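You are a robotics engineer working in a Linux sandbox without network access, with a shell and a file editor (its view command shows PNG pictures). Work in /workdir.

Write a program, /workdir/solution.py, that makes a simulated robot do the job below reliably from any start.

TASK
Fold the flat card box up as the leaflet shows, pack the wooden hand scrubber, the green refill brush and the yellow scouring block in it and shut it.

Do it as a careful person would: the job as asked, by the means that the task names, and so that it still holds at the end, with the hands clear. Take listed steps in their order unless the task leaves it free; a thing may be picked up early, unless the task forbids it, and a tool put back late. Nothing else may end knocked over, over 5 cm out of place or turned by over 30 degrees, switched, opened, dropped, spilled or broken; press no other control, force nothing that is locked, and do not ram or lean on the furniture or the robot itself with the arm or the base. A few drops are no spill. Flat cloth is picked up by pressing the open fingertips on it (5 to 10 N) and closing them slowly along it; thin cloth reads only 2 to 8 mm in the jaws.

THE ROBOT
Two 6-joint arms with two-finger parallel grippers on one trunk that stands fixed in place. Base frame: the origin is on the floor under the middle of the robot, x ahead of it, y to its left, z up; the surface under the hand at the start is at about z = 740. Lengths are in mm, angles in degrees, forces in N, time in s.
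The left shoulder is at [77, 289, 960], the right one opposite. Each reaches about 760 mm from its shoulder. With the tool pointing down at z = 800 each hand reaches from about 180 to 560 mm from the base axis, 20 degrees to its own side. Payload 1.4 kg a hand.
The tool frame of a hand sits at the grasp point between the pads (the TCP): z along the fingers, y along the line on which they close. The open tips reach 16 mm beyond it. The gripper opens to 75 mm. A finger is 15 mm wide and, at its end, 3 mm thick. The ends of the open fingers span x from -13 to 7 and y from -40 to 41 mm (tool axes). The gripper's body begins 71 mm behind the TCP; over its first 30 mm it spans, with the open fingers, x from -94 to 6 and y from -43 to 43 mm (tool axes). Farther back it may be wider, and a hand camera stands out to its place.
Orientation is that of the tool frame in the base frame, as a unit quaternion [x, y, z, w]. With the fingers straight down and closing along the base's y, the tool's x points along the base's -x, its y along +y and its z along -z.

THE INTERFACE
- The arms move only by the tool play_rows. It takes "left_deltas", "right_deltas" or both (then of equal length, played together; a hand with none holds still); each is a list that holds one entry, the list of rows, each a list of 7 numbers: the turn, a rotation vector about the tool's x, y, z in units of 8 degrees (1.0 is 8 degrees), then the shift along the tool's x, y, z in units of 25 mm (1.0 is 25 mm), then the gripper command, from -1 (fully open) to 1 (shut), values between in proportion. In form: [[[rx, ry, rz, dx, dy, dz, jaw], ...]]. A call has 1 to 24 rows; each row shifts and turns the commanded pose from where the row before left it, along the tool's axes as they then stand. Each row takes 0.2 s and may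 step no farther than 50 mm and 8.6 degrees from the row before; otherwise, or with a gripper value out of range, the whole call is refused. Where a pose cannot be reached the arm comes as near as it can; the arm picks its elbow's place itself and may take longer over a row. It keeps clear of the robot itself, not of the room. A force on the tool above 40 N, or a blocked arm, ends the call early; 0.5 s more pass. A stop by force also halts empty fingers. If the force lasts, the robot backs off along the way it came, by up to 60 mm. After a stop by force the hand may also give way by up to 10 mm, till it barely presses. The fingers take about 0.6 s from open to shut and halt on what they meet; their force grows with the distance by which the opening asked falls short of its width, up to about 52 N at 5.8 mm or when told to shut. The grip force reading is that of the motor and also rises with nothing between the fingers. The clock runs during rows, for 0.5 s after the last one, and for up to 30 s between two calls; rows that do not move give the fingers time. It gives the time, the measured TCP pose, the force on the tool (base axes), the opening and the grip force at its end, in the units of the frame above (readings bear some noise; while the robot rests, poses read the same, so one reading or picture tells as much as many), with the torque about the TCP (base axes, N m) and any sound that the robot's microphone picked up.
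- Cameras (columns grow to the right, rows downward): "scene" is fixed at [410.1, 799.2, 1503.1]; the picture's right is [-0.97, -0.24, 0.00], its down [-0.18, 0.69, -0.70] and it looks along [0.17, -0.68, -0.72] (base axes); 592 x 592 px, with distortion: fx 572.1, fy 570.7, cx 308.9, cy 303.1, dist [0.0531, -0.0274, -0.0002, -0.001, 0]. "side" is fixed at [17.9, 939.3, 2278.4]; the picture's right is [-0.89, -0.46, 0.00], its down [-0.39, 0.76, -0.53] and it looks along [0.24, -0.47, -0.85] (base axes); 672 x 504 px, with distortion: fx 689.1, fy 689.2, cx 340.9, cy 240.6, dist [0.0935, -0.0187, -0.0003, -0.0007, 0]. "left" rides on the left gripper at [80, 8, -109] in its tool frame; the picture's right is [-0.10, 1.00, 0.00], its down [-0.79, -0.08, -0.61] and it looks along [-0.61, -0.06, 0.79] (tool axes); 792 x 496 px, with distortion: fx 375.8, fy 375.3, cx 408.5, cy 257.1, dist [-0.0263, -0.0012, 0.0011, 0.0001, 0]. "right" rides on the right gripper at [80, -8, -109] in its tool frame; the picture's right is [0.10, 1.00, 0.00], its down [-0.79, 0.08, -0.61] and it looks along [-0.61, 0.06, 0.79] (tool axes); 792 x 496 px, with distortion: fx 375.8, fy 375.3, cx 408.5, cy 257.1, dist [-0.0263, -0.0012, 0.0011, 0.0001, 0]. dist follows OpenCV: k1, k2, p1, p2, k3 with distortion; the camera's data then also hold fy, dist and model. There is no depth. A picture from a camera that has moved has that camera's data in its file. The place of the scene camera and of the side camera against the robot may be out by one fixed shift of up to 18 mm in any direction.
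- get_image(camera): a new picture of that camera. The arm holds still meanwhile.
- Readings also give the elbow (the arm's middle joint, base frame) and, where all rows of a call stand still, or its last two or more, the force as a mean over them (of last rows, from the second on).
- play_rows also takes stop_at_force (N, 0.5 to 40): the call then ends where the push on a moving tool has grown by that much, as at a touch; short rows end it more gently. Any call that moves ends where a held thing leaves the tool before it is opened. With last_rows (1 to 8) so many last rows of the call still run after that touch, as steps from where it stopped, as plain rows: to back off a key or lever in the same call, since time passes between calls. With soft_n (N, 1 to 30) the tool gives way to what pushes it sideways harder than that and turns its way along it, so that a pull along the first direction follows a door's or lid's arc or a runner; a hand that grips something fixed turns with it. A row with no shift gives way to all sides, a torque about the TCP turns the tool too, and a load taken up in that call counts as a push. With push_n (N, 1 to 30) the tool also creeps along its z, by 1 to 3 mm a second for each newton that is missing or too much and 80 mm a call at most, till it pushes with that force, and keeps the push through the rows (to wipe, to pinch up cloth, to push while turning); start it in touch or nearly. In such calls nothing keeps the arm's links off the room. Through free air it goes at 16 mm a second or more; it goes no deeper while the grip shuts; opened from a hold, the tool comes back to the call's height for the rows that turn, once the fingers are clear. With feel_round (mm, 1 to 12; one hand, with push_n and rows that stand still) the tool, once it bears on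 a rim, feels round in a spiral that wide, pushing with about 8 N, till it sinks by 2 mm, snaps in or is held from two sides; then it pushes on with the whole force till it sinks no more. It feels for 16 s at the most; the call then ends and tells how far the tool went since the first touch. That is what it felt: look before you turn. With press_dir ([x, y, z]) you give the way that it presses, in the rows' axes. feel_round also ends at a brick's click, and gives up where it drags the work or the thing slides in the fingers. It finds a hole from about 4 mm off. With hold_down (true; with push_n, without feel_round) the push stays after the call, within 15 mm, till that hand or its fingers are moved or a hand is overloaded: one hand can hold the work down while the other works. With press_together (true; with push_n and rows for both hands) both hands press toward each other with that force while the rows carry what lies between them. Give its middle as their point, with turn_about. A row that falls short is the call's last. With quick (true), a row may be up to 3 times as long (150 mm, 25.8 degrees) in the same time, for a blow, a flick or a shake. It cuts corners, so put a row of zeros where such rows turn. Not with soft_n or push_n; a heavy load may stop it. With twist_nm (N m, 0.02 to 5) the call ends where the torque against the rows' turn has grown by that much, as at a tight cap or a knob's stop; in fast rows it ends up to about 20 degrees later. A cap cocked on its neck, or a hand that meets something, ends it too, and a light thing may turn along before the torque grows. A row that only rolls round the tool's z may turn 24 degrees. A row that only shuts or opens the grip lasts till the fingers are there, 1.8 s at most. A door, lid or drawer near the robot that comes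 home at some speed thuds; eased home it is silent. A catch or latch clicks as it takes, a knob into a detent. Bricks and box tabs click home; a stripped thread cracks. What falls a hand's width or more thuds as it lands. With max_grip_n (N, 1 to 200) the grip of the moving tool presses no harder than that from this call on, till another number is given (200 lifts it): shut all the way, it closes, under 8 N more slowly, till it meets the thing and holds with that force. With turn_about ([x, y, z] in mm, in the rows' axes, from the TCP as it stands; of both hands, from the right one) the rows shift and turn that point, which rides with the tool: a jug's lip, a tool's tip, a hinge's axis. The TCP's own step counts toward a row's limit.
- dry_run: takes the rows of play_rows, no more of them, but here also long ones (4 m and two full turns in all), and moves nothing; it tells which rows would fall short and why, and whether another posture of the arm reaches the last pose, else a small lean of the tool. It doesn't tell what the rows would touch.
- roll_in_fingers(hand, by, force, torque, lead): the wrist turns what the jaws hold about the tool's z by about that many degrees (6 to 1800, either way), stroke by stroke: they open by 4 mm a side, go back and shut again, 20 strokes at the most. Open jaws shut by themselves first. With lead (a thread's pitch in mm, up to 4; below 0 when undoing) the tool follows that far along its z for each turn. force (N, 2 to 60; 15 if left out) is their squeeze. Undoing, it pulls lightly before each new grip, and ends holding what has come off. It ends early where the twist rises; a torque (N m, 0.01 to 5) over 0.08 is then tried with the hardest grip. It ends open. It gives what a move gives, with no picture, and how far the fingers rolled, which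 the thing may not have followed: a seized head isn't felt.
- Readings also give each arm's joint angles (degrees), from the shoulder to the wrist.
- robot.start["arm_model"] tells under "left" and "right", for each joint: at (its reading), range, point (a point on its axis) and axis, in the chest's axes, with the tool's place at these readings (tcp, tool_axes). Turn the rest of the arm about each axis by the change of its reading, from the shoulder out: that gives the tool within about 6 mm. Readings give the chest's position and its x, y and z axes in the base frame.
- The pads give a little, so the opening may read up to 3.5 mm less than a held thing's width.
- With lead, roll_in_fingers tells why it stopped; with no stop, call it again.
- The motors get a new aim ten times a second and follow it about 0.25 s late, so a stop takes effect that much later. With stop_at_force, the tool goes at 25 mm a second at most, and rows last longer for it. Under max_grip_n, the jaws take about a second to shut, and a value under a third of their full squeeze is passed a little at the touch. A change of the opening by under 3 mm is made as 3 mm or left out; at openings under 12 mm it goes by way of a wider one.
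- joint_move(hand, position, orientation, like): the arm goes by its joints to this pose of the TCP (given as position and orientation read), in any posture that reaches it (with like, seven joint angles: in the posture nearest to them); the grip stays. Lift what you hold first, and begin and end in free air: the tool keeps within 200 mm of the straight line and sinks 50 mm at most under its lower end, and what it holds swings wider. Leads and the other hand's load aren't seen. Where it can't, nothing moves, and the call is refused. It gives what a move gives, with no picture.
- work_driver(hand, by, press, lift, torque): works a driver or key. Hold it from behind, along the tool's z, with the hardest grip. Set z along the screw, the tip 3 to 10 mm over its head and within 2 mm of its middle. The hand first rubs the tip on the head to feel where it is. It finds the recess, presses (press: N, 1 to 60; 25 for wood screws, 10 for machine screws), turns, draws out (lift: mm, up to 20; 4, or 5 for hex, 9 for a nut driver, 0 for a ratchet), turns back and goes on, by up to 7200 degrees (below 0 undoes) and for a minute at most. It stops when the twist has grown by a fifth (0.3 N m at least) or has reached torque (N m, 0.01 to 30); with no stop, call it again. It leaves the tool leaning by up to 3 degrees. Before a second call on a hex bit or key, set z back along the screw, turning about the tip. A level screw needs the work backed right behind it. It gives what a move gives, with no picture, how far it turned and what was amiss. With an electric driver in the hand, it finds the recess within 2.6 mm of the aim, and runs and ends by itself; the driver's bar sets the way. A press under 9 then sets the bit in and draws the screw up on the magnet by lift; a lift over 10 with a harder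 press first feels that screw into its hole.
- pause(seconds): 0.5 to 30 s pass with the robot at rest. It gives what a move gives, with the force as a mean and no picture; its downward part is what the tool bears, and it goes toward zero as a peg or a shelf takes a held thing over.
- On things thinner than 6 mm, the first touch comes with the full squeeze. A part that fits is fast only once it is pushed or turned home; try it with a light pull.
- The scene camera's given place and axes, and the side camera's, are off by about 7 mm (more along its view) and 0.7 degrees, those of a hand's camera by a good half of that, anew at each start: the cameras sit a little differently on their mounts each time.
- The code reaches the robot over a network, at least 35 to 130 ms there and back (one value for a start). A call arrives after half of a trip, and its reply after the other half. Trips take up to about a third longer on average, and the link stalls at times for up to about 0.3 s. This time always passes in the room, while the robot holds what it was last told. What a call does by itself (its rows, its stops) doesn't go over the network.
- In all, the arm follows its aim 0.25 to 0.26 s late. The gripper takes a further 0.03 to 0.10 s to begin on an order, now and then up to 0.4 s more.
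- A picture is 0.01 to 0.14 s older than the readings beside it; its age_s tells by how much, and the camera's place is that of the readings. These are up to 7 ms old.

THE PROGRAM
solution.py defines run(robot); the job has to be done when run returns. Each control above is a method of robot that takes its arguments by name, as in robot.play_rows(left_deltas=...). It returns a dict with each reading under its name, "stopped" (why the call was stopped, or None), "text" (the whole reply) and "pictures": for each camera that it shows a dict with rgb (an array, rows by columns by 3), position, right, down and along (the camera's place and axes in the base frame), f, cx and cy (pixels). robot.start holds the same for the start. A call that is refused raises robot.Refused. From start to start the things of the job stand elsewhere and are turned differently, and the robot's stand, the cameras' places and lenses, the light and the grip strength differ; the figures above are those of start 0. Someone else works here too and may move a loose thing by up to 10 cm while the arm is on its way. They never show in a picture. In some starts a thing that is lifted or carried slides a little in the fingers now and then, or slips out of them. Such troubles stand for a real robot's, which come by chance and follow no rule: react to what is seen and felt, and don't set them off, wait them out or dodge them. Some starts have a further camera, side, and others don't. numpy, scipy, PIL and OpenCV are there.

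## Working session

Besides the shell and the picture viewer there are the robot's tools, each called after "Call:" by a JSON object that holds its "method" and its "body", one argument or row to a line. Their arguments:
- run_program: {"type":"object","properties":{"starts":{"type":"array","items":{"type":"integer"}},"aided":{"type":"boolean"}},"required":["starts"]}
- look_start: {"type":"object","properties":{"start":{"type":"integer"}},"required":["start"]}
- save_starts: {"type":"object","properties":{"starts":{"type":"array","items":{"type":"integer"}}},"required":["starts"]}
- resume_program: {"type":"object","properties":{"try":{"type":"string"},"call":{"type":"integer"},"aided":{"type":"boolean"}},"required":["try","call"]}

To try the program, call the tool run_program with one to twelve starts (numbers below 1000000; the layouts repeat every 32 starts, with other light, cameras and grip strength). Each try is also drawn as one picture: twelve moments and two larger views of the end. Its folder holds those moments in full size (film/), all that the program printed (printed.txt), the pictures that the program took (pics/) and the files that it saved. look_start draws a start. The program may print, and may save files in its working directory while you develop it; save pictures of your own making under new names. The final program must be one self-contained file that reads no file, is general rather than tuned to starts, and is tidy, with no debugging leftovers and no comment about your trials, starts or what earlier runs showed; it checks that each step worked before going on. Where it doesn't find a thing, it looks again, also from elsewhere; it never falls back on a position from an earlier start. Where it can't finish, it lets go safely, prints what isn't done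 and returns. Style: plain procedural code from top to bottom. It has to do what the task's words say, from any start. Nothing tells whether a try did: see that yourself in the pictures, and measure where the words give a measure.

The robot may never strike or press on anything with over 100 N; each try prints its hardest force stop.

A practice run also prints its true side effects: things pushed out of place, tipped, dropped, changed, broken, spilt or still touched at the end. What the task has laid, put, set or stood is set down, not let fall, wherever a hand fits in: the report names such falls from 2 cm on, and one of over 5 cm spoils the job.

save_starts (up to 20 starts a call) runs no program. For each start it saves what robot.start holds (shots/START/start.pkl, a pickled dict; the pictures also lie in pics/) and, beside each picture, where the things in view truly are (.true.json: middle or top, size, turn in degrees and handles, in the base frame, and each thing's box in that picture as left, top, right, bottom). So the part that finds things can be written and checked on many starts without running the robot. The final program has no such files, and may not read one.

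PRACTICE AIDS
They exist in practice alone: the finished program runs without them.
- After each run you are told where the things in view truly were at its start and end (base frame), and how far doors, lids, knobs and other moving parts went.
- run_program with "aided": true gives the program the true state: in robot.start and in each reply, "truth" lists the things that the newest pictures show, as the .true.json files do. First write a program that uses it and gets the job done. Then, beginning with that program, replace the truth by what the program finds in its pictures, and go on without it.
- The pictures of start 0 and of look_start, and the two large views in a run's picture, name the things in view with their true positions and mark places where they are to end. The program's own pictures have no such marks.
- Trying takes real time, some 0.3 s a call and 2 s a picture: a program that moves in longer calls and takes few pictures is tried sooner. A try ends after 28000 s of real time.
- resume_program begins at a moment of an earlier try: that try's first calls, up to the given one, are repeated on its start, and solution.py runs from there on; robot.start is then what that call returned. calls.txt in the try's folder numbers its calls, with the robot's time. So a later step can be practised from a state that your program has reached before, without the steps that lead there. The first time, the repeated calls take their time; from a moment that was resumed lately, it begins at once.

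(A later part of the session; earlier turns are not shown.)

```bash
cd /workdir/dev; cat c_model.py
```

```text
# ---------------------------------------------------------------- the box
# The blank's frame has its origin under the middle of the base, y toward the lid and z up. A panel has a parent,
# the direction in which it leaves its crease, the crease's distance and an outline. A state of the box gives its
# place (x, y, yaw), how far it is tipped onto its back and each panel's angle; the values may be arrays.

CARD = 3.
PLACE = ('x', 'y', 'yaw')
UP = np.array([0, 0, 1.])


def mirrored(half):
    return half + [(-x, y) for x, y in half[::-1]]


PANELS = {
    'base': (None, (0, 0), 0, mirrored([(96.5, -76.6), (96.5, 76.4)])),
    'front wall': ('base', (0, -1), 76.6, mirrored([(97, -129.8), (97, -76.6)])),
    'wall top': ('front wall', (0, -1), 129.8, mirrored([(94.5, -136.6), (94.5, -129.8)])),
    'inner wall': ('wall top', (0, -1), 136.6, mirrored([(93, -187.3), (94.3, -136.6)])),
    'back wall': ('base', (0, 1), 76.4, mirrored([(97, 76.4), (97, 129.3)])),
    'lid': ('back wall', (0, 1), 129.3, mirrored([(92, 129.3), (92, 272.2)])),
    'lid flap': ('lid', (0, 1), 272.2, mirrored([(88, 272.2), (77, 317)])),
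}
for hand_name in HANDS:
    sx = -SIDE[hand_name]
    for part, parent, way, crease, outline in (
            ('side', 'base', (sx, 0), 96.5, [(96.5, -74), (150, -74), (150, 74), (96.5, 74)]),
            ('front ear', hand_name + ' side', (0, -1), 73.2,
             [(100, -132), (139.5, -132), (148, -112.5), (148, -73.2), (100, -73.2)]),
            ('back ear', hand_name + ' side', (0, 1), 73.2,
             [(100, 73.2), (148, 73.2), (148, 112.5), (139.5, 132), (100, 132)]),
            ('lid wing', 'lid', (sx, 0), 92,
             [(92, 132), (103, 137), (115, 147), (126, 160), (133, 172), (137, 185), (137, 248), (92, 265)])):
        PANELS[hand_name + ' ' + part] = (parent, way, crease, [(sx * x, y) for x, y in outline[::sx]])

SIDES, EARS, WINGS = ([name for name in PANELS if name.endswith(kind)] for kind in ('side', 'ear', 'wing'))

# On the flat blank: x out along the panel, y along its crease, z up.
CREASES = {name: rz(atand(dy, dx)) @ shift([distance, 0, CARD / 2]) for name, (_, (dx, dy), distance, _) in PANELS.items()}


def state(changes):
    return {**S['box'], **changes}


def stages(changes, at):
    """The states at these places along a chain of changes; place 0 is the present state."""
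    chain = [S['box']]
    for change in changes:
        chain.append({**chain[-1], **change})
    return {key: np.interp(at, np.arange(len(chain)), [box[key] for box in chain]) for key in S['box']}


def blank_pose(box=None):
    box = box or S['box']
    return shift(vec(box['x'], box['y'], TABLE)) @ rz(box['yaw'])


def folded(name, angle):
    return CREASES[name] @ ry(-np.asarray(angle, float)) @ inv(CREASES[name])


def panel_poses(box=None):
    """For each panel, what carries it from the flat blank to its place in the robot's frame."""
    box = box or S['box']
    poses = {'base': blank_pose(box) @ folded('back wall', -box['tip'])}
    for name, (parent, *_) in PANELS.items():
        if parent:
            poses[name] = poses[parent] @ folded(name, box[name])
    return poses


def plane(name, box=None):
    """The crease frame of a panel, turned with the panel."""
    return panel_poses(box)[name] @ CREASES[name]


def hinge(name):
    """The crease frame of a panel as it would be with the panel unfolded."""
    return plane(name, state({name: 0}))


def face(name, box, radius, along=0., off=0.):
    """The point at a distance off from the outer face of a panel."""
    return (plane(name, box) @ shift(vec(radius, along, -CARD / 2 - np.asarray(off, float))))[..., :3, 3]


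def lying():
    return [name for name, T in panel_poses().items() if T[2, 2] > .99 and T[2, 3] < TABLE + 15]


# ---------------------------------------------------------------- clearance (the arm as a set of balls)

FINGER_SECTIONS = [(15.5, -4.2, 6.8, 2.4), (-13, -26, 8.6, 7), (-29, -38.5, 9, 12), (-47, -62, 10, 19),
                   (-64, -94, 10, 27)]  # z, least x, most x, thickness
GRID = vec(*np.mgrid[100:1001:5, -600:751:5], TABLE)  # places on the table
TIP_BALLS = 18  # the first balls are those of the fingers' ends


def finger_section(z):
    sections = np.array(FINGER_SECTIONS[::-1])
    return [np.interp(z, sections[:, 0], sections[:, i]) for i in (1, 2, 3)]


def tool_balls(h):
    """Rows of middle, radius and the way in which the ball moves as the jaws open."""
    balls = []
    for z, n in ((12, 3), (0, 3), (-13, 3), (-28, 3), (-45, 4), (-63, 5)):
        x0, x1, thick = finger_section(z)
        r = thick / 2 + .5
        balls += [(x, s * thick / 2, z, r, s) for x in np.linspace(x0 + r, x1 - r, n) for s in (1, -1)]
    balls += [(x, y, -87, 18, 0) for x in (-78, -44, -10) for y in (-27, 0, 27)]
    balls += [(-44, 0, z, 31, 0) for z in (-115, -145, -175)]
    balls += [(x, 0, -120, 8, 0) for x in (0, 20, 40, 60)] + [(87, 8 * SIDE[h], -117, 18, 0)]
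    return np.array(balls)


TOOL_BALLS = {h: tool_balls(h) for h in HANDS}
LINK_BALLS = [(4, np.array([(64, 0, 0, 37)])), (3, np.array([(0, 0, 0, 44)])),
              (2, np.array([(0, 0, 0, 50)] + [(x, 0, 60, 38) for x in (40, 90, 140, 190)])),
              (1, np.array([(0, 0, z, 42) for z in (70, 135, 200)]))]


def arm_balls(h, q, gap):
    """Middles and radii."""
    F, tool = links(h, q + S[h]['cal'][:6]), TOOL_BALLS[h]
    middles = [apply(F[6], tool[:, :3] + vec(0, np.multiply.outer(gap, tool[:, 4]) / 2, 0))]
    middles += [apply(F[i], balls[:, :3]) for i, balls in LINK_BALLS]
    return np.concatenate(middles, -2) + S[h]['cal'][6:9], np.concatenate([tool[:, 3]] + [b[:, 3] for _, b in LINK_BALLS])


def box_distance(points, box=None, skip=()):
    least = np.full(points.shape[:-1], 1e6)
    for name, T in panel_poses(box).items():
        if name not in skip:
            outline = np.array(PANELS[name][3])
            X = apply(inv(T), points)
            X -= np.clip(X, np.r_[outline.min(0), 0], np.r_[outline.max(0), CARD])
            least = np.minimum(least, np.einsum('...i,...i', X, X))
    return np.sqrt(least)


def body_distance(points):
    """To the plate that carries the arms, and to the trunk below it."""
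    plate = np.hypot(np.maximum(points[..., 0] - 196, 0), np.maximum(np.abs(points[..., 2] - 853) - 45, 0))
    return np.minimum(plate, np.hypot(np.maximum(norm(points[..., :2]) - 120, 0), np.maximum(points[..., 2] - 853, 0)))


def cell_of(points):
    return (points[..., :2] - GRID[0, 0, :2]) / 5


def room_distance(points):
    """To the robot's body and to what stands on the table."""
    i, j = np.moveaxis(np.clip(cell_of(points) + .5, 0, np.array(GRID.shape[:2]) - 1).astype(int), -1, 0)
    least = body_distance(points)
    for height, beside in S['clutter']:
        least = np.minimum(least, np.hypot(beside[i, j], np.maximum(points[..., 2] - TABLE - height, 0)))
    return least


def arm_distance(points, balls):
    middles, radii = balls
    parts = np.array_split(points.reshape(-1, 3), points.size // 1000 + 1)
    return np.concatenate([(cdist(part, middles) - radii).min(1) for part in parts]).reshape(points.shape[:-1])


def other_arm(h):
    return arm_balls(OTHER[h], S[OTHER[h]]['q'], opening(OTHER[h]))


def clearance(h, q, gap, box=None, other=None, skip=(), tips=True):
    """Least distance of the arm from box, room and other arm. With tips False the fingers' ends may touch box and
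    table, and with 'tray' among what to skip they may go in among the things there."""
    middles, radii = arm_balls(h, q, gap)
    near, room = np.minimum(box_distance(middles, box, skip), middles[..., 2] - TABLE), room_distance(middles)
    near[..., :0 if tips else TIP_BALLS] = room[..., :TIP_BALLS * ('tray' in skip)] = 1e3
    apart = arm_distance(middles, other) - 12 if other else 1e3
    return (np.minimum(np.minimum(near, room), apart) - radii).min(-1)


RIM = {name: np.array([(*X, 0) for a, b in zip(outline, np.roll(outline, 1, 0))
                       for X in np.linspace(a, b, int(norm(b - a) / 40) + 1, endpoint=False)])
       for name, (*_, outline) in PANELS.items()}


def box_middle(box=None):
    """The centre of mass."""
    areas = {name: cv2.contourArea(np.float32(outline)) for name, (*_, outline) in PANELS.items()}
    return sum(areas[name] * apply(T, RIM[name].mean(0)) for name, T in panel_poses(box).items()) / sum(areas.values())


def box_room(box):
    """How far the box is from anything in the room, and from tipping over the table's edge."""
    rooms = [room_distance(apply(T, RIM[name])).min(-1) for name, T in panel_poses(box).items()]
    return np.min(rooms + [box_middle(box)[..., 0] - S['edge'] - 30], 0)


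def search(score, low, high):
    """The best set of parameters within bounds, and its score; score takes many sets at once."""
    rng = np.random.default_rng(S['attempt'])
    low, high = np.array(low, float), np.array(high, float)
    X = rng.uniform(low, high, (400 * min(S['attempt'] + 1, 3), len(low)))
    for spread in (.2, .12, .08, .05, .03, .02):
        best = X[np.argsort(-score(X))[:8]]
        X = np.vstack([best, np.clip(np.repeat(best, 12, 0) + rng.normal(0, spread, (96, len(low))) * (high - low),
                                     low, high)])
    scores = score(X)
    return X[scores.argmax()], scores.max()


def merit(q, clear, wanted=12):
    """0 where the joints and the clearance leave enough to spare, about -1 where they leave nothing."""
    return np.minimum(margin(q) / 10 - 1, 0) + np.minimum(clear / wanted - 1, 0)


def stand_off(h, T, distance):
    """The pose so far back along the fingers; at the edge of its reach the hand tilts about the fingertips."""
    def poses(P):
        return backed(T, distance) @ shift(TIP) @ turn(P) @ shift(-TIP)

    def spare(P):
        q = joints(h, poses(P))
        middles, radii = arm_balls(h, q, 0)
        return np.minimum(margin(q) - 4, 0) + np.minimum((body_distance(middles) - radii).min(-1), 0) / 3

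    if spare(np.zeros(3)) == 0:
        return backed(T, distance)
    return poses(search(lambda P: spare(P) - norm(P) / 5, [-25] * 3, [25] * 3)[0])


def back_off(h, distance):
    go(h, stand_off(h, true_pose(h), distance))


PARKED = np.array([-30, 0, 95, 70, 90, 0.])


def travel(h, goal, gap=None):
    """Takes the arm through free air to these joint angles, by a detour where need be."""
    middles, radii = arm_balls(h, goal, 75)
    if 'holds' not in S[OTHER[h]] and (arm_distance(middles, other_arm(h)) - radii).min() < 45:
        park(OTHER[h])
    start, other = S[h]['q'], other_arm(h)
    gaps = {opening(h), opening(h) if gap is None else gap}
    rng = np.random.default_rng(0)

    def clear(q):
        return np.min([clearance(h, q, g, other=other) for g in gaps], 0)

    t = np.linspace(0, 1, 25)[:, None]
    rise = min(norm(middles - arm_balls(h, start, 75)[0]).max() / 3, 150) * t[:, 0]
    wanted = np.minimum(np.minimum(clear(start) + rise, clear(goal) + rise[::-1]) - 2, 25)
    routes = [np.broadcast_to(start, (25, 6)) + t * (goal - start)]
    for size in (4, 8, 16, 30, 45):
        if (clear(routes[0]) >= wanted).all():
            break
        bends = rng.normal(0, size, (2, 60, 1, 6))
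        tries = routes[0] + 6 * t * (1 - t) * (bends[0] * t + bends[1] * (1 - t))
        tries = np.concatenate([routes[0][None], np.clip(tries, LIMITS[:, 0] + 2, LIMITS[:, 1] - 2)])
        length = norm(np.diff(tries, axis=1)).sum(1)
        routes = tries[np.argsort(length / 100 - np.minimum(clear(tries) - wanted, 0).min(1))]
    debug_tight(h, clear(routes[0]), wanted)
    route = routes[0]
    along = np.r_[0, np.cumsum(np.abs(np.diff(route, axis=0)).max(1) + 1e-6)]
    n = int(along[-1] / 5) + 3
    at = along[-1] * (.6 * np.arange(1, n + 1) / n + .4 * sind(90 * np.arange(1, n + 1) / n)**2)
    follow(h, vec(*[np.interp(at, along, joint) for joint in route.T]), None if gap is None else [gap])


def park(h):
    if np.abs(S[h]['q'] - PARKED).max() > 4:
        travel(h, PARKED)
```

```bash
cd /workdir/dev; cat d_fold.py | head -330
```

```text
# ---------------------------------------------------------------- planning a stroke, holding the card down

GOOD, POOR = -1., -2.  # values of a plan: good enough as the box lies, and not to be tried


def plan_stroke(h, poses, gaps, boxes, low, high, cost, skip=(), other=None):
    """The best parameters of a stroke. poses(P) gives the tool's pose at each of the box's states."""
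    def score(P):
        T = poses(P[:, None])
        q = joints(h, T)
        jumps = np.abs(np.diff(q, axis=1)).max((1, 2)) > 120
        return (merit(q, clearance(h, q, gaps, boxes, other, skip, False), 5).min(1) - cost(P) - 3 * jumps
                + merit(joints(h, backed(T[:, [0, -1]], 50)), 99).min(1) / 2)

    return search(score, low, high)


def swept_balls(h, poses, gap, force=(0, 0, 0)):
    """The room that an arm takes in these poses, and where it is commanded to be to push with this force."""
    q = joints(h, poses).reshape(-1, 6)
    middles, radii = arm_balls(h, np.vstack([q, q + load_for(h, q, force)]), gap)
    return middles.reshape(-1, 3), np.tile(radii, len(middles))


def off_table(points):
    return np.maximum(S['edge'] + 15 - points[..., 0], 0) / 10


def plan_hold(h, other, boxes, low, high, aim=(0, 0), leeway=(300, 300), height=CARD):
    """A pose over the blank in which the shut fingertips press down, clear of the other arm and of the panels.
    They must not lean far the way they close, or they catch the card."""
    touched = lying() if height == CARD else FRONT

    def poses(P):
        return shift(vec(P[..., 3], P[..., 4], height)) @ leaning(P) @ shift(-TIP)

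    def score(P):
        T = blank_pose() @ poses(P)
        q = joints(h, T)
        every = np.repeat(q[:, None], np.broadcast(*boxes.values()).size, 1)
        tips = np.repeat(apply(T, TIP)[:, None, None], every.shape[1], 1)
        clear = np.minimum(clearance(h, every, 0, boxes, tips=False), box_distance(tips, boxes, touched)[..., 0] - 6).min(1)
        pressed = q + load_for(h, q, -24 * UP)
        strain = np.maximum(np.abs(pressed - q).max(1) / 14 - 1, 0) + 15 * np.maximum(np.abs(T[:, 2, 1]) - .53, 0)
        middles, radii = arm_balls(h, np.array([q, pressed]), 0)
        clear = np.minimum(clear, (body_distance(middles) - radii).min((0, 2)) + 5)
        apart = (arm_distance(middles, other) - radii).min((0, 2))
        return (merit(q, np.minimum(clear, apart / 2)) + merit(joints(h, backed(T, 70)), 99) + merit(pressed, 99) / 2
                - norm(norm(slack(h, q))) / 25 + .25 - strain + np.minimum(apart / 60 - 1, 0) / 3 - off_table(apply(T, TIP))
                - (norm(P[:, :2]) / 100)**2 - norm((P[:, 3:] - aim) / leeway)**2)

    best, value = search(score, (-50, -50, -180, *low), (50, 50, 180, *high))
    return poses(best), value


def hold(h, spot, against=(0, 0, 0), force=20):
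    approach(h, blank_pose() @ spot, 70, 0)
    S[h]['holds'] = T = blank_pose() @ spot
    go(h, backed(T, 6), exact=True)
    q = joints(h, T)
    load = load_for(h, q, -force * UP)
    felt = np.linalg.solve(jacobian(h, q, TIP).T, STIFFNESS * (load + np.clip(load, -FRICTION, FRICTION)))[:3]
    go(h, T, step=2, force=-force * min(1, 25 / norm(felt), 14 / np.abs(load).max()) * UP)
    if norm(against):
        follow(h, [q], load=S[h]['load'] + load_for(h, q, against))
    hand, share = S[h], min(1, 28 / norm(S['reply'][h + '_wrist_force']))
    send(h, [hand['q'] + share * (hand['command'] - hand['q'])] * 2)
    show('holds', h)


def let_go(h):
    T = S[h].pop('holds')
    go(h, shift(4 * UP) @ T, step=2)
    go(h, stand_off(h, T, 70))


def ease_off(h, poses, gaps=None):
    follow(h, joints(h, poses), gaps, np.linspace(S[h]['load'], 0, len(poses) + 1)[1:])


def pusher(name, points, tilt, lean, flip, reach):
    """Poses in which the jaws close across a panel's crease and a fingertip is at the points. The wrist tilts
    outward and leans along the crease; reach is the fingertip's distance outward from the middle of the jaws."""
    out, sign = outward(name), np.where(flip > 0, 1, -1)
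    R = rz(atand(out[1], out[0])) @ ry(tilt) @ rx(lean) @ rz(-90 * sign) @ DOWN
    return shift(points) @ R @ shift(-TIP - vec(0, sign * reach, 0))


def outward(name):
    return (blank_pose() @ CREASES[name])[:3, 0]


def bear(h, T, finger, out, push):
    """Sets a fingertip on the table outside its place in pose T and pushes it inward. Gives the table's felt height."""
    go(h, shift(5 * out + 5 * UP) @ T, exact=True)
    q = joints(h, shift(5 * out - 1.5 * UP) @ T)
    follow(h, [q], load=load_for(h, q, -3 * UP, finger))
    felt = shift((apply(true_pose(h), finger) - apply(T, finger)) * UP)
    show('table', h, finger)
    q = joints(h, felt @ T)
    follow(h, [q, q], load=load_for(h, q, -push * out - [[2], [1]] * UP, finger), tail=1)
    show('bears', h, finger)
    return felt


def prying_cost(h, name, P, edge):
    """There must be bare table to start from, and neither touch nor push may be lost in the joints' friction."""
    lost, out = slack(h, joints(h, pusher(name, edge, P[..., 0], P[..., 1], P[..., 2], 37.5))), outward(name)
    return (off_table(edge + 8 * out) + np.maximum(1.5 - room_distance(edge + 15 * out) / 18, 0)
            + np.maximum(norm(out @ lost) - 9, 0) / 12 + np.maximum(norm(UP @ lost) - 11, 0) / 12)


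def more_push():
    """Each new attempt pries harder, till the third."""
    return 1.5 * (S['attempt'] % 3)


def pry(h, name, P, edge, pushes):
    """Raises a flat panel's edge along these points: the outer finger bears on it and takes it along by friction."""
    out, pushes = outward(name), pushes + more_push()
    poses = pusher(name, edge, P[0], P[1], P[2], 37.5)
    finger = TIP + [0, 37.5 * np.sign(out @ poses[0][:3, 1]), 0]
    travel(h, joints(h, shift(5 * out + 35 * UP) @ poses[0]), 75)
    poses = bear(h, poses[0], finger, out, pushes[0]) @ poses
    q = joints(h, np.concatenate([poses[1:], shift(np.outer([0, 10, 20, 30], out)) @ poses[-1]]))
    follow(h, q, load=load_for(h, q, -np.r_[pushes[1:], pushes[-1] / 2, 0, 0, 0][:, None] * out, finger))
    show('pried', h, finger, h)


# ---------------------------------------------------------------- the sides and the lid's wings

FLAPS = {}  # width, middle of the straight edge, room along it, where the other hand may hold
for hand_name in HANDS:
    near, far = sorted((-55 * SIDE[hand_name], 15 * SIDE[hand_name]))
    FLAPS[hand_name + ' side'] = 53.5, 0, 25, (near, -55), (far, 55)
    FLAPS[hand_name + ' lid wing'] = 45, -212 * SIDE[hand_name], 12, (near, 165), (far, 255)


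def side_poses(name, P, a):
    """The parameters: tilt while prying, lean, which finger, place along the crease, tilt while pushing."""
    points = face(name, state({name: a}), FLAPS[name][0] + np.interp(a, [0, 45], [-4, -12.5]), P[..., 3], .5)
    points[..., 2] = np.maximum(points[..., 2], TABLE + 1.5)
    return pusher(name, points, P[..., 4], P[..., 1], P[..., 2], 17)


def first_angle(name):
    """Where the finger starts behind a panel: on the table, unless the panel stands well up."""
    return S['box'][name] - 22 if S['box'][name] > 35 else 0


def plan_side(h, name, goal):
    width, middle, room, *holding = FLAPS[name]
    a = np.array([0, 40, first_angle(name), 90, goal])
    used = np.arange(2 if a[2] else 0, 5)

    def poses(P):
        edge = face(name, state({name: a[:2]}), width, P[..., 3])
        prying = pusher(name, edge, P[..., 0], P[..., 1], P[..., 2], 37.5)
        return np.concatenate([prying, side_poses(name, P, a[2:])], -3)[..., used, :, :]

    def cost(P):
        prying = prying_cost(h, name, P, face(name, state({name: 0}), width, P[:, 3]))
        return (((P - [8, 0, 0, middle, 38]) / [30, 50, 99, 100, 50])**2).sum(1) + prying * (not a[2])

    P, value = plan_stroke(h, poses, np.where(used < 2, 75, 34), state({name: a[used]}), (6, -15, -1, middle - room, 25),
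                           (16, 15, 1, middle + room, 45), cost)
    out = outward(name)
    work = swept_balls(h, poses(P)[-2:], 34, -5 * out - 6 * UP)
    if not a[2]:
        work = join(work, swept_balls(h, poses(P)[:2], 75, -12 * out))
    aim, leeway = (0, P[3] * PANELS[name][1][0]), (300, 300 if a[2] else 100)
    spot, held = plan_hold(OTHER[h], work, state({name: a[2:]}), *holding, aim, leeway) if value > POOR else (None, 0)
    return value + held, h, P, spot


def pushed_angle(name, T, gap):
    """The angle to which the fingertips, at pose T, push a panel from its outer face; gap's sign picks the finger."""
    X = apply(inv(hinge(name)) @ T, [(x, gap / 2 + y * np.sign(gap), 15.5) for x in (-4.2, 6.8) for y in (0, 2.4)])
    return ((atand(X[:, 2], X[:, 0]) + 90) % 360 - 90 + atand(CARD / 2, norm(X[:, ::2]))).max()


def fold_side(name, goal, h, P, spot):
    """Gets a finger under the panel and pushes it over to the goal, from where it springs back."""
    finger, out, aim, felt = TIP + [0, 17 * np.sign(P[2]), 0], outward(name), first_angle(name), np.eye(4)
    hold(OTHER[h], spot, (3 + more_push()) * out)
    approach(h, side_poses(name, P, aim), 55, 34)
    ears = [ear for ear in EARS if PANELS[ear][0] == name and S['box'][ear] < 5]
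    S['unsure'] = [([name], ANGLES)] + [(ears, np.arange(-36, 1, 4))] * bool(ears)
    if S['box'][name] < 6:
        pry(h, name, P, face(name, state({name: np.linspace(0, 44, 8)}), FLAPS[name][0], P[3]), np.full(8, 10.))
    if aim:
        go(h, side_poses(name, P, aim), exact=True)
    else:
        start = shift(4 * out) @ side_poses(name, P, 0)
        travel(h, joints(h, shift(15 * out + 25 * UP) @ start), 34)
        felt = bear(h, start, finger, out, 5)
    force = 3
    for _ in range(16):
        aim = pushed_angle(name, inv(felt) @ true_pose(h), 2 * finger[1])
        debug(' [%.0f %.1fN r%.0f]' % (aim, force, norm(apply(inv(hinge(name)) @ inv(felt) @ true_pose(h), finger)[::2])), end='')
        if aim > goal - 2:
            break
        a = aim + min(goal - aim, 18) * np.array([1, 2, 3]) / 3
        ways = plane(name, state({name: a + np.interp(a, [0, 45], [40, 0])}))[:, :3, 2]
        force = push(h, felt @ side_poses(name, P, a), ways, force, most=12 if goal > 100 else 5, point=finger)
    show('over', h, finger, h)
    ease_off(h, side_poses(name, P, np.linspace(aim, min(aim, 90) - 20, 9)))
    set_gap(h, 60)
    back_off(h, 50)
    S['box'].update({name: max((aim - 18) * 2 / 3, 0), **dict.fromkeys(ears, -14)})
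    let_go(OTHER[h])


# ---------------------------------------------------------------- the ears

def ear_poses(name, P, a):
    """The shut fingertips go round low down, but lift the ear over the slots in the base. The parameters are the
    tool's leans and roll, at 0 and at 155."""
    low = apply(inv(CREASES[name]) @ CREASES[PANELS[name][0]], [6, 0, 0])[1]
    points = face(name, state({name: a}), 47, low, 4)
    points[..., 2] = TABLE + np.interp(a, [45, 95, 115, 150], [8.5, 20, 21, 12])
    late = np.clip(np.asarray(a) / 155, 0, 1)[..., None]
    return shift(points) @ leaning(P[..., :3] * (1 - late) + (P[..., 3:] + P[..., :3] * [0, 0, 1]) * late) @ shift(-TIP)


def plan_ear(h, name, goal):
    """The fingers must meet the ear at its lower edge: higher up they would push the side over instead."""
    a = np.array([-30, 0, 30, 55, 110, goal - 5])
    planes = plane(name, state({name: a, PANELS[name][0]: 88}))
    x0, x1, thick = finger_section(-29)
    corners = [(x, y, -29) for x in (x0, x1) for y in (-thick, thick)]

    def cost(P):
        spare = -apply(inv(planes) @ ear_poses(name, P[:, None], a), corners)[..., 2].max(2)
        return np.maximum([4, 11, 10, 5, -8, -2] - spare, 0).max(1) / 10 + ((P / [120, 120, 999, 90, 90, 400])**2).sum(1)

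    P, value = plan_stroke(h, lambda P: ear_poses(name, P, a), 0, None, (-45, -45, -180, -40, -40, -120),
                           (45, 45, 180, 40, 40, 120), cost, [name])
    work = swept_balls(h, ear_poses(name, P, a), 0, 4 * planes[:, :3, 2])
    spot, held = plan_hold(OTHER[h], work, state({name: a[1::2]}), (-70, -120), (70, 160)) if value > POOR else (None, 0)
    return value + held, h, P, spot


def fold_ear(name, goal, h, P, spot):
    a = np.linspace(S['box'][name] - 20, goal, 31)
    hold(OTHER[h], spot)
    approach(h, ear_poses(name, P, a[0]), 60, 0)
    S['unsure'] = [([PANELS[name][0]], ANGLES[14:25]), ([name], np.arange(-32, 113, 4))]
    path, ways, force = ear_poses(name, P, a), plane(name, state({name: a + 10}))[:, :3, 2], 0
    go(h, path[0], exact=True)
    for i in range(1, 31, 5):
        force = push(h, path[i:i + 5], ways[i:i + 5], force, most=6)
        debug(' [%.0f %.1fN]' % (a[i + 4], force), end='')
    show('over', h, TIP, h)
    ease_off(h, ear_poses(name, P, np.linspace(goal, 60, 14)))
    back_off(h, 60)
    S['box'][name] = 85
    let_go(OTHER[h])


# ---------------------------------------------------------------- the front wall

ROLL = np.array([  # angles of the three panels, fingertip from the inner wall's crease, tilt, opening
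    (0, 0, 0, 42, 44, 0), (10, 13, 13, 38, 44, 0), (8, 29, 29, 16, 44, 0), (45, 23, 22, 12, 42, 0),
    (90, 30, 10, 14, 40, 36), (90, 48, 17, 22, 40, 46), (90, 68, 27, 23, 38, 41), (90, 86, 37, 20, 32, 31),
    (90, 98, 47, 17, 22, 21), (90, 98, 62, 21, 12, 17), (90, 98, 54, 38, 0, 27)], float)
RAISED, ROLLED = 4, 10
FRONT = ('front wall', 'wall top', 'inner wall')
SEATED = dict(zip(FRONT, (90, 84, 96)))
RAISED_STATES = np.array([(wall, top, top / 6) for wall in range(0, 57, 4) for top in range(0, 33, 8)])
ROLLED_STATES = np.array([(wall, *top) for wall in range(34, 59, 6) for top in (
    (10, 0), (20, 2), (30, 3), (42, 4), (56, 4), (70, 4), (84, 6), (52, 18), (57, 35), (57, 51), (45, 66))]
                         + [(90, 70, 108), (90, 84, 96)])


def roll_state(k):
    *angles, radius, tilt, gap = [np.interp(k, np.arange(len(ROLL)), column) for column in ROLL.T]
    return state(dict(zip(FRONT, angles))), radius, tilt, gap


def roll_poses(P, k):
    """The inner finger pushes the inner wall up and over, while the outer one comes to back the front wall.
    It keeps near the inner wall's crease, or that would take all the bend and leave the tabs too high.
    The parameters: tilt while prying, lean, which finger, place along the crease."""
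    box, radius, tilt, gap = roll_state(k)
    points = face('inner wall', box, radius, P[..., 3], 1.5)
    points[..., 2] = np.maximum(points[..., 2], TABLE + 4)
    return pusher('front wall', points, tilt, P[..., 1], P[..., 2], -gap / 2)


def roll_begin():
    """Where in the roll the wall is taken up, as far as it has sprung back."""
    wall, *top = (S['box'][name] for name in FRONT)
    return 6 if wall > 30 and sum(top) > 75 else 3 if wall > 35 else 0


def roll_start(P, begin):
    out = outward('front wall')
    return shift(40 * out + 7 * UP if begin else 15 * out) @ roll_poses(P, np.full(1, begin))


def plan_roll(h, name, end):
    begin, flat = roll_begin(), state(dict.fromkeys(FRONT, np.zeros(1)))
    k = np.unique(np.clip([0, 2, 3, 5, 7, 10], begin, end))

    def poses(P):
        prying = pusher(name, face(name, flat, 110.7, P[..., 3]), P[..., 0], P[..., 1], P[..., 2], 37.5)
        return np.concatenate([roll_start(P, begin) if begin else prying, roll_poses(P, k)], -3)

    def cost(P):
        prying = prying_cost(h, name, P, face(name, flat, 110.7, P[:, 3]))
        return (((P - [8, 0, 0, 0]) / [30, 40, 99, 60])**2).sum(1) + prying * (not begin)

    P, value = plan_stroke(h, poses, [ROLL[begin, 5] if begin else 75, *ROLL[k, 5]], roll_state(np.r_[begin, k])[0],
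                           (6, -12, -1, -18), (16, 12, 1, 18), cost, FRONT)
    work = swept_balls(h, poses(P), 50, -5 * outward(name) - 2 * UP)
    spot, held = plan_hold(OTHER[h], work, roll_state(k[::2])[0], (-70, 0), (70, 55), (0, 15)) if value > POOR else (None, 0)
    return value + held, h, P, spot, end


def plan_front(h, name, _):
    """Where there is no room to reach the whole roll, the wall is only raised at first: then it needs less."""
    plans = [plan_roll(h, name, ROLLED)]
    if plans[0][0] < GOOD and not roll_begin():
        value, *how = plan_roll(h, name, RAISED)
        plans.append((value + GOOD, *how))
    return max(plans, key=first)
```

```bash
cd /workdir/dev; sed -n 330,630p d_fold.py
```

```text
def fold_front(name, _, h, P, spot, end):
    """Raises the front wall, rolls the inner wall over it and seats the tabs. A wall that has sprung back half rolled
    is stood up again by the outer finger."""
    out, begin = outward(name), roll_begin()
    hold(OTHER[h], spot, (1 + more_push()) * out)
    approach(h, roll_start(P, begin)[0], 70, ROLL[begin, 5])
    start, = roll_start(P, begin)
    S['unsure'] = [(FRONT, RAISED_STATES if begin < RAISED else ROLLED_STATES)]
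    if face('inner wall', S['box'], 50.7)[2] < TABLE + 9 and not begin:
        a = np.linspace(0, 22, 13)
        pry(h, name, P, face('inner wall', state(dict.fromkeys(FRONT, a)), 50.7, P[3]), np.interp(a, [2, 10], [10.8, 8.8]))
        go(h, stand_off(h, start, 50), gap=0)
    go(h, start, exact=True)
    go(h, roll_poses(P, begin), step=5)
    force = 2
    for k in range(begin, end):
        steps = k + np.arange(1, 7) / 6
        poses, gaps = roll_poses(P, steps), roll_state(steps)[3]
        if k < RAISED:
            servo(h, poses, gaps, most=9)
        else:
            S['unsure'] = [(FRONT, ROLLED_STATES)]
            # The wall is only just kept upright: pressed inward, it would swing the ears into the inner wall's way.
            inward = -np.outer(np.interp(steps, [4, 6, 8], [3, .5, 3.5]), out)
            force = push(h, poses, np.tile(-UP, (6, 1)), min(force, 5) if k == 9 else force, gaps, 17, beside=inward)
            for _ in range(2):
                if (true_pose(h) - poses[-1])[2, 3] > 4 and force < 17:
                    force = push(h, poses[-1:], -UP[None], force, most=17, beside=inward[-1:])
        show('k%d %.0fN gap %.0f' % (k + 1, force, opening(h)), h, TIP, h if k in ROLL_SHOWS else None)
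    if end == ROLLED:
        seat_tabs(h, pusher(name, face(name, state({name: 90}), 11, P[3], -5), 0, P[1], P[2], 0))
    else:
        ease_off(h, roll_poses(P, np.linspace(end, 2.5, 10)), [0])
        back_off(h, 60)
        S['box'].update(zip(FRONT, (48, 10, 5)))
    let_go(OTHER[h])


def unload(h):
    follow(h, joints(h, true_pose(h)[None]))


def strip(h, foot, grip):
    """Squeezes the two walls together at their foot, then draws the inner one down in a light grip."""
    q = joints(h, foot)
    for gap in (27, 21, 27):
        above = (true_pose(h) - foot)[2, 3]
        if above > 6:
            follow(h, [q] * 3, [gap], load_for(h, q, -min(above / 2, 9) * UP))
            show('down %d' % gap, h)
    unload(h)
    set_gap(h, 0)
    show('squeezed gap %.1f' % opening(h), h, TIP, h)
    if opening(h) < 5:
        raise Setback('the inner wall is not between the fingers')
    set_gap(h, 0, grip)
    q = joints(h, true_pose(h))
    for force in (10, 16, 22):
        if S['clicks'] < 2:
            follow(h, [q] * 3, load=load_for(h, q, -force * UP))
            show('strip %d gap %.1f grip %.0f' % (force, opening(h), S['reply'][h + '_gripper_force']), h, TIP, h)


def seat_tabs(h, foot):
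    """Strips the inner wall down till its tabs are heard to click into their slots."""
    for grip in (10, 14, 7, 12):
        try:
            strip(h, foot, grip)
        except Setback as setback:
            print(setback)
        unload(h)
        if S['clicks'] >= 2:
            S['box'].update(SEATED, **dict.fromkeys(SIDES, 90))
            S.update(seated=True, unsure=[], loose=set())
        if S['seated'] or opening(h) < 5:
            break
        set_gap(h, 16)
        go(h, shift(3 * UP) @ foot, step=5, exact=True)
    set_gap(h, 30)
    back_off(h, 65)


# ---------------------------------------------------------------- moving a panel, or the box, in a pinch

def pinch_poses(name, boxes, P):
    """The fingers on both faces of a panel. The parameters: the tips' distance from its crease, their place along
    the crease, the tool's lean along it, and which way round the hand is."""
    return (plane(name, boxes) @ shift(vec(P[..., 0], P[..., 1], 0)) @ rz(P[..., 2] - 90) @ rx(90)
            @ rz(180 * (P[..., 3] > 0)) @ shift(-TIP))


def plan_pinch(h, name, changes, radius=30, room=45, lean=55):
    boxes = stages(changes, np.r_[0, np.linspace(0, len(changes), 3 * len(changes) + 1)])
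    gaps = np.r_[40, np.full(3 * len(changes) + 1, 3)]
    P, value = plan_stroke(h, lambda P: pinch_poses(name, boxes, P), gaps, boxes, (radius, -room, -lean, -1),
                           (radius, room, lean, 1), lambda P: (P[:, 1] / 150)**2 + (P[:, 2] / 120)**2, [name])
    return value, h, name, P


def lead(h, name, P, changes):
    """Pinches a panel, takes it through these changes of the box and lets it go."""
    approach(h, pinch_poses(name, S['box'], P), 55, 40)
    go(h, pinch_poses(name, S['box'], P), exact=True)
    set_gap(h, 0)
    for change in changes:
        ends = pinch_poses(name, stages([change], [0, 1]), P)
        n = int(max(norm((ends[1] - ends[0])[:3, 3]) / 9, norm(turn_of(inv(ends[0]) @ ends[1])) / 3.5)) + 2
        boxes = stages([change], np.arange(1, n + 1) / n)
        for part in np.array_split(np.arange(n), n // 8 + 1):
            if opening(h) < 1:
                raise Setback(f'the {name} is not between the fingers')
            servo(h, pinch_poses(name, boxes, P)[part], most=6, down=2.5, gain=.6)
            S['box'] = {key: values[part[-1]] for key, values in boxes.items()}
    show('led', h)
    unload(h)
    set_gap(h, 30)
    back_off(h, 55)


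def standing_sides():
    return [name for name in SIDES if S['box'][name] > 55]


def plan_carry(changes, hands=HANDS):
    return max((plan_pinch(h, name, changes) for h in hands for name in standing_sides()), key=first)


def carry(changes, h, name, P):
    park(OTHER[h])
    lead(h, name, P, changes)


def plan_upright(h, name, goal):
    return plan_pinch(h, name, [{name: goal}])


def set_upright(name, goal, *how):
    """Folding its ears leaves a side leaning outward."""
    S['unsure'] = [([name], ANGLES[14:25])]
    carry([{name: goal}], *how)


def placed(places):
    return state(dict(zip(PLACE, np.moveaxis(places, -1, 0))))


def route_to(goal):
    """The changes by which the box slides to this place, on a curve that keeps it clear."""
    start = np.array([S['box'][key] for key in PLACE])
    way = np.r_[goal[:2] - start[:2], wrap(goal[2] - start[2])]

    def places(bulge, n):
        t = np.arange(1, n + 1)[:, None] / n
        return start + t * way + sind(180 * t) * bulge[..., None, :]

    def score(bulge):
        room = np.minimum(box_room(placed(places(bulge, 12))), 18)
        return room.min(1) + room.mean(1) - norm(bulge) / 25

    bulge, _ = search(score, (-120, -120, -30), (120, 160, 30))
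    debug('  route', start, goal, bulge, box_room(placed(places(bulge, 12))).round())
    return [dict(zip(PLACE, place)) for place in places(bulge, 4 if norm(bulge) > 15 or abs(way[2]) > 40 else 2)]


def best_place(homes, turns, judge, value):
    """The place near a home that is judged best, or None if none beats the present one's value. The first home is
    preferred."""
    box, best, unit = S['box'], None, np.array([1, 2, .5])
    for rank, home in enumerate(homes):
        places = home + np.mgrid[-60:141:20, -60:201:20, -turns:turns + 1:8].reshape(3, -1).T
        places = places[box_room(placed(places)) > 12]
        for _ in range(10):
            if value > GOOD - .6 * rank or not len(places):
                break
            place = places[norm((places - home) / unit).argmin()]
            places = places[norm((places - place) / unit) > 30]
            S['box'] = placed(place)
            judged, S['box'] = judge(), box
            debug('  place', place, round(judged, 2))
            if judged > value + .1:
                best, value = place, judged
    return best


def drag(goal):
    """Presses the open fingertips on the flat blank and slides it, without turning it."""
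    way = (goal - blank_pose()[:3, 3]) * [1, 1, 0]
    t = np.linspace(0, 1, int(norm(way) / 30) + 2)[:, None]

    def poses(P):
        return shift(t * way) @ blank_pose() @ shift(vec(P[..., 0], P[..., 1], CARD)) @ rz(P[..., 2]) @ DOWN @ shift(-TIP)

    P, value, h = max([(*plan_stroke(h, poses, 75, None, (-45, -40, -180), (45, 120, 180),
                                     lambda P: (norm(P[:, :2] - [0, 40]) / 150)**2), h) for h in HANDS], key=second)
    debug('  drag', h, way, P, round(value, 2))
    if value < POOR:
        raise Setback('no hand can move the box from where it is')
    park(OTHER[h])
    approach(h, poses(P)[0], 70, 75)
    path, force = poses(P), -12 * UP
    go(h, backed(path[0], 5), exact=True)
    go(h, path[0], step=2, force=force)
    for T in [*path[1:], path[-1]]:
        q = line(h, T, 5)
        follow(h, q, load=load_for(h, q, force))
        force = force + .1 * (T - true_pose(h))[:3, 3] * [1, 1, 0]
    slid = true_pose(h) - path[0]
    S['box'].update(x=S['box']['x'] + slid[0, 3], y=S['box']['y'] + slid[1, 3])
    go(h, true_pose(h))
    back_off(h, 70)
    look()


def relocate(homes, judge, value):
    """Slides the box to where the next stroke can be made: by a side wall, with a new grip where one won't do."""
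    if not standing_sides():
        goal = best_place([(470, max(S['box']['y'], 130), S['box']['yaw'])], 0, judge, value)
        return goal is not None and drag(goal)
    goal = best_place(homes, 24, judge, value)
    changes = [] if goal is None else route_to(goal)
    while changes:
        plans = []
        for n in range(len(changes), 0, -1):
            plans.append((*plan_carry(changes[:n]), n))
            if plans[-1][0] > GOOD:
                break
        value, h, name, P, n = max(plans, key=first)
        debug('  carry', h, name, P, n, round(value, 2))
        if value < POOR:
            raise Setback('no hand can move the box from where it is')
        carry(changes[:n], h, name, P)
        changes = changes[n:]
        look()


# ---------------------------------------------------------------- the back wall and the lid's flap

TIPPING = [{'tip': 92, 'back wall': 92}, {'tip': 38, 'back wall': 38}]
TIPPED = np.array([(tip * a, a) for tip in (0, 1) for a in ANGLES[:15]])  # the tray or the lid may be the one to lie
LID_UNSURE = [([name], ANGLES[:25]) for name in ('back wall', 'lid', 'lid flap')]
CREASED = {'back wall': 39, 'lid': 30, 'lid flap': 45}


def plan_tipping(h, *_):
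    return plan_carry(TIPPING, [h])


def tip_tray(_, __, *how):
    """Folds the back wall by tipping the tray onto it; the lid stays flat on the table for its wings' sake."""
    S['unsure'] = [(['tip', 'back wall'], TIPPED)]
    carry(TIPPING, *how)


def plan_lowering(h, *_):
    """The tray is laid down only where the lid can be shut."""
    value, *how = plan_carry([{'tip': 0}], [h])
    if value > POOR:
        box, S['box'] = S['box'], state({'tip': 0, **CREASED})
        value, S['box'] = min(value, max(plan_shut(h)[0] for h in HANDS)), box
    return value, *how


def lower_tray(_, __, *how):
    S['unsure'] = [(['tip'], np.array([0, S['box']['tip']]))]
    carry([{'tip': 0}], *how)


def lid_slope():
    return S['box']['back wall'] + S['box']['lid']


def creasing():
    """The changes that crease lid and flap. A lid that has sunk back is bent farther the next time."""
    return [{'back wall': 45, 'lid': 25}, {'lid': 63 + 7 * min(S['attempt'], 2)}, {'back wall': 38, 'lid': 18, 'lid flap': 95}]


def plan_flap(h, name, _):
    value, _, _, P = plan_pinch(h, name, creasing(), 18, 30, 40)
    boxes = stages(creasing(), np.arange(0, 3.1, .5))
    work = swept_balls(h, pinch_poses(name, boxes, P), 20)
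    spot, held = plan_hold(OTHER[h], work, boxes, (-50, -40), (50, 30)) if value > POOR else (None, 0)
    return value + held, h, P, spot


def fold_flap(name, _, h, P, spot):
    """Creases lid and flap only so far that the flap will press on the inner wall and keep the lid shut."""
    hold(OTHER[h], spot)
    S['unsure'] = LID_UNSURE
    lead(h, name, P, creasing() + [{'back wall': 45, 'lid': 25, 'lid flap': 50}])
    S['box'].update(CREASED)
    let_go(OTHER[h])


def creased(name, tries):
    """The lid must stand high enough for a hand to get behind it."""
    return S['box'][name] > 28 - 2 * tries and lid_slope() > 52 - 2 * tries
```

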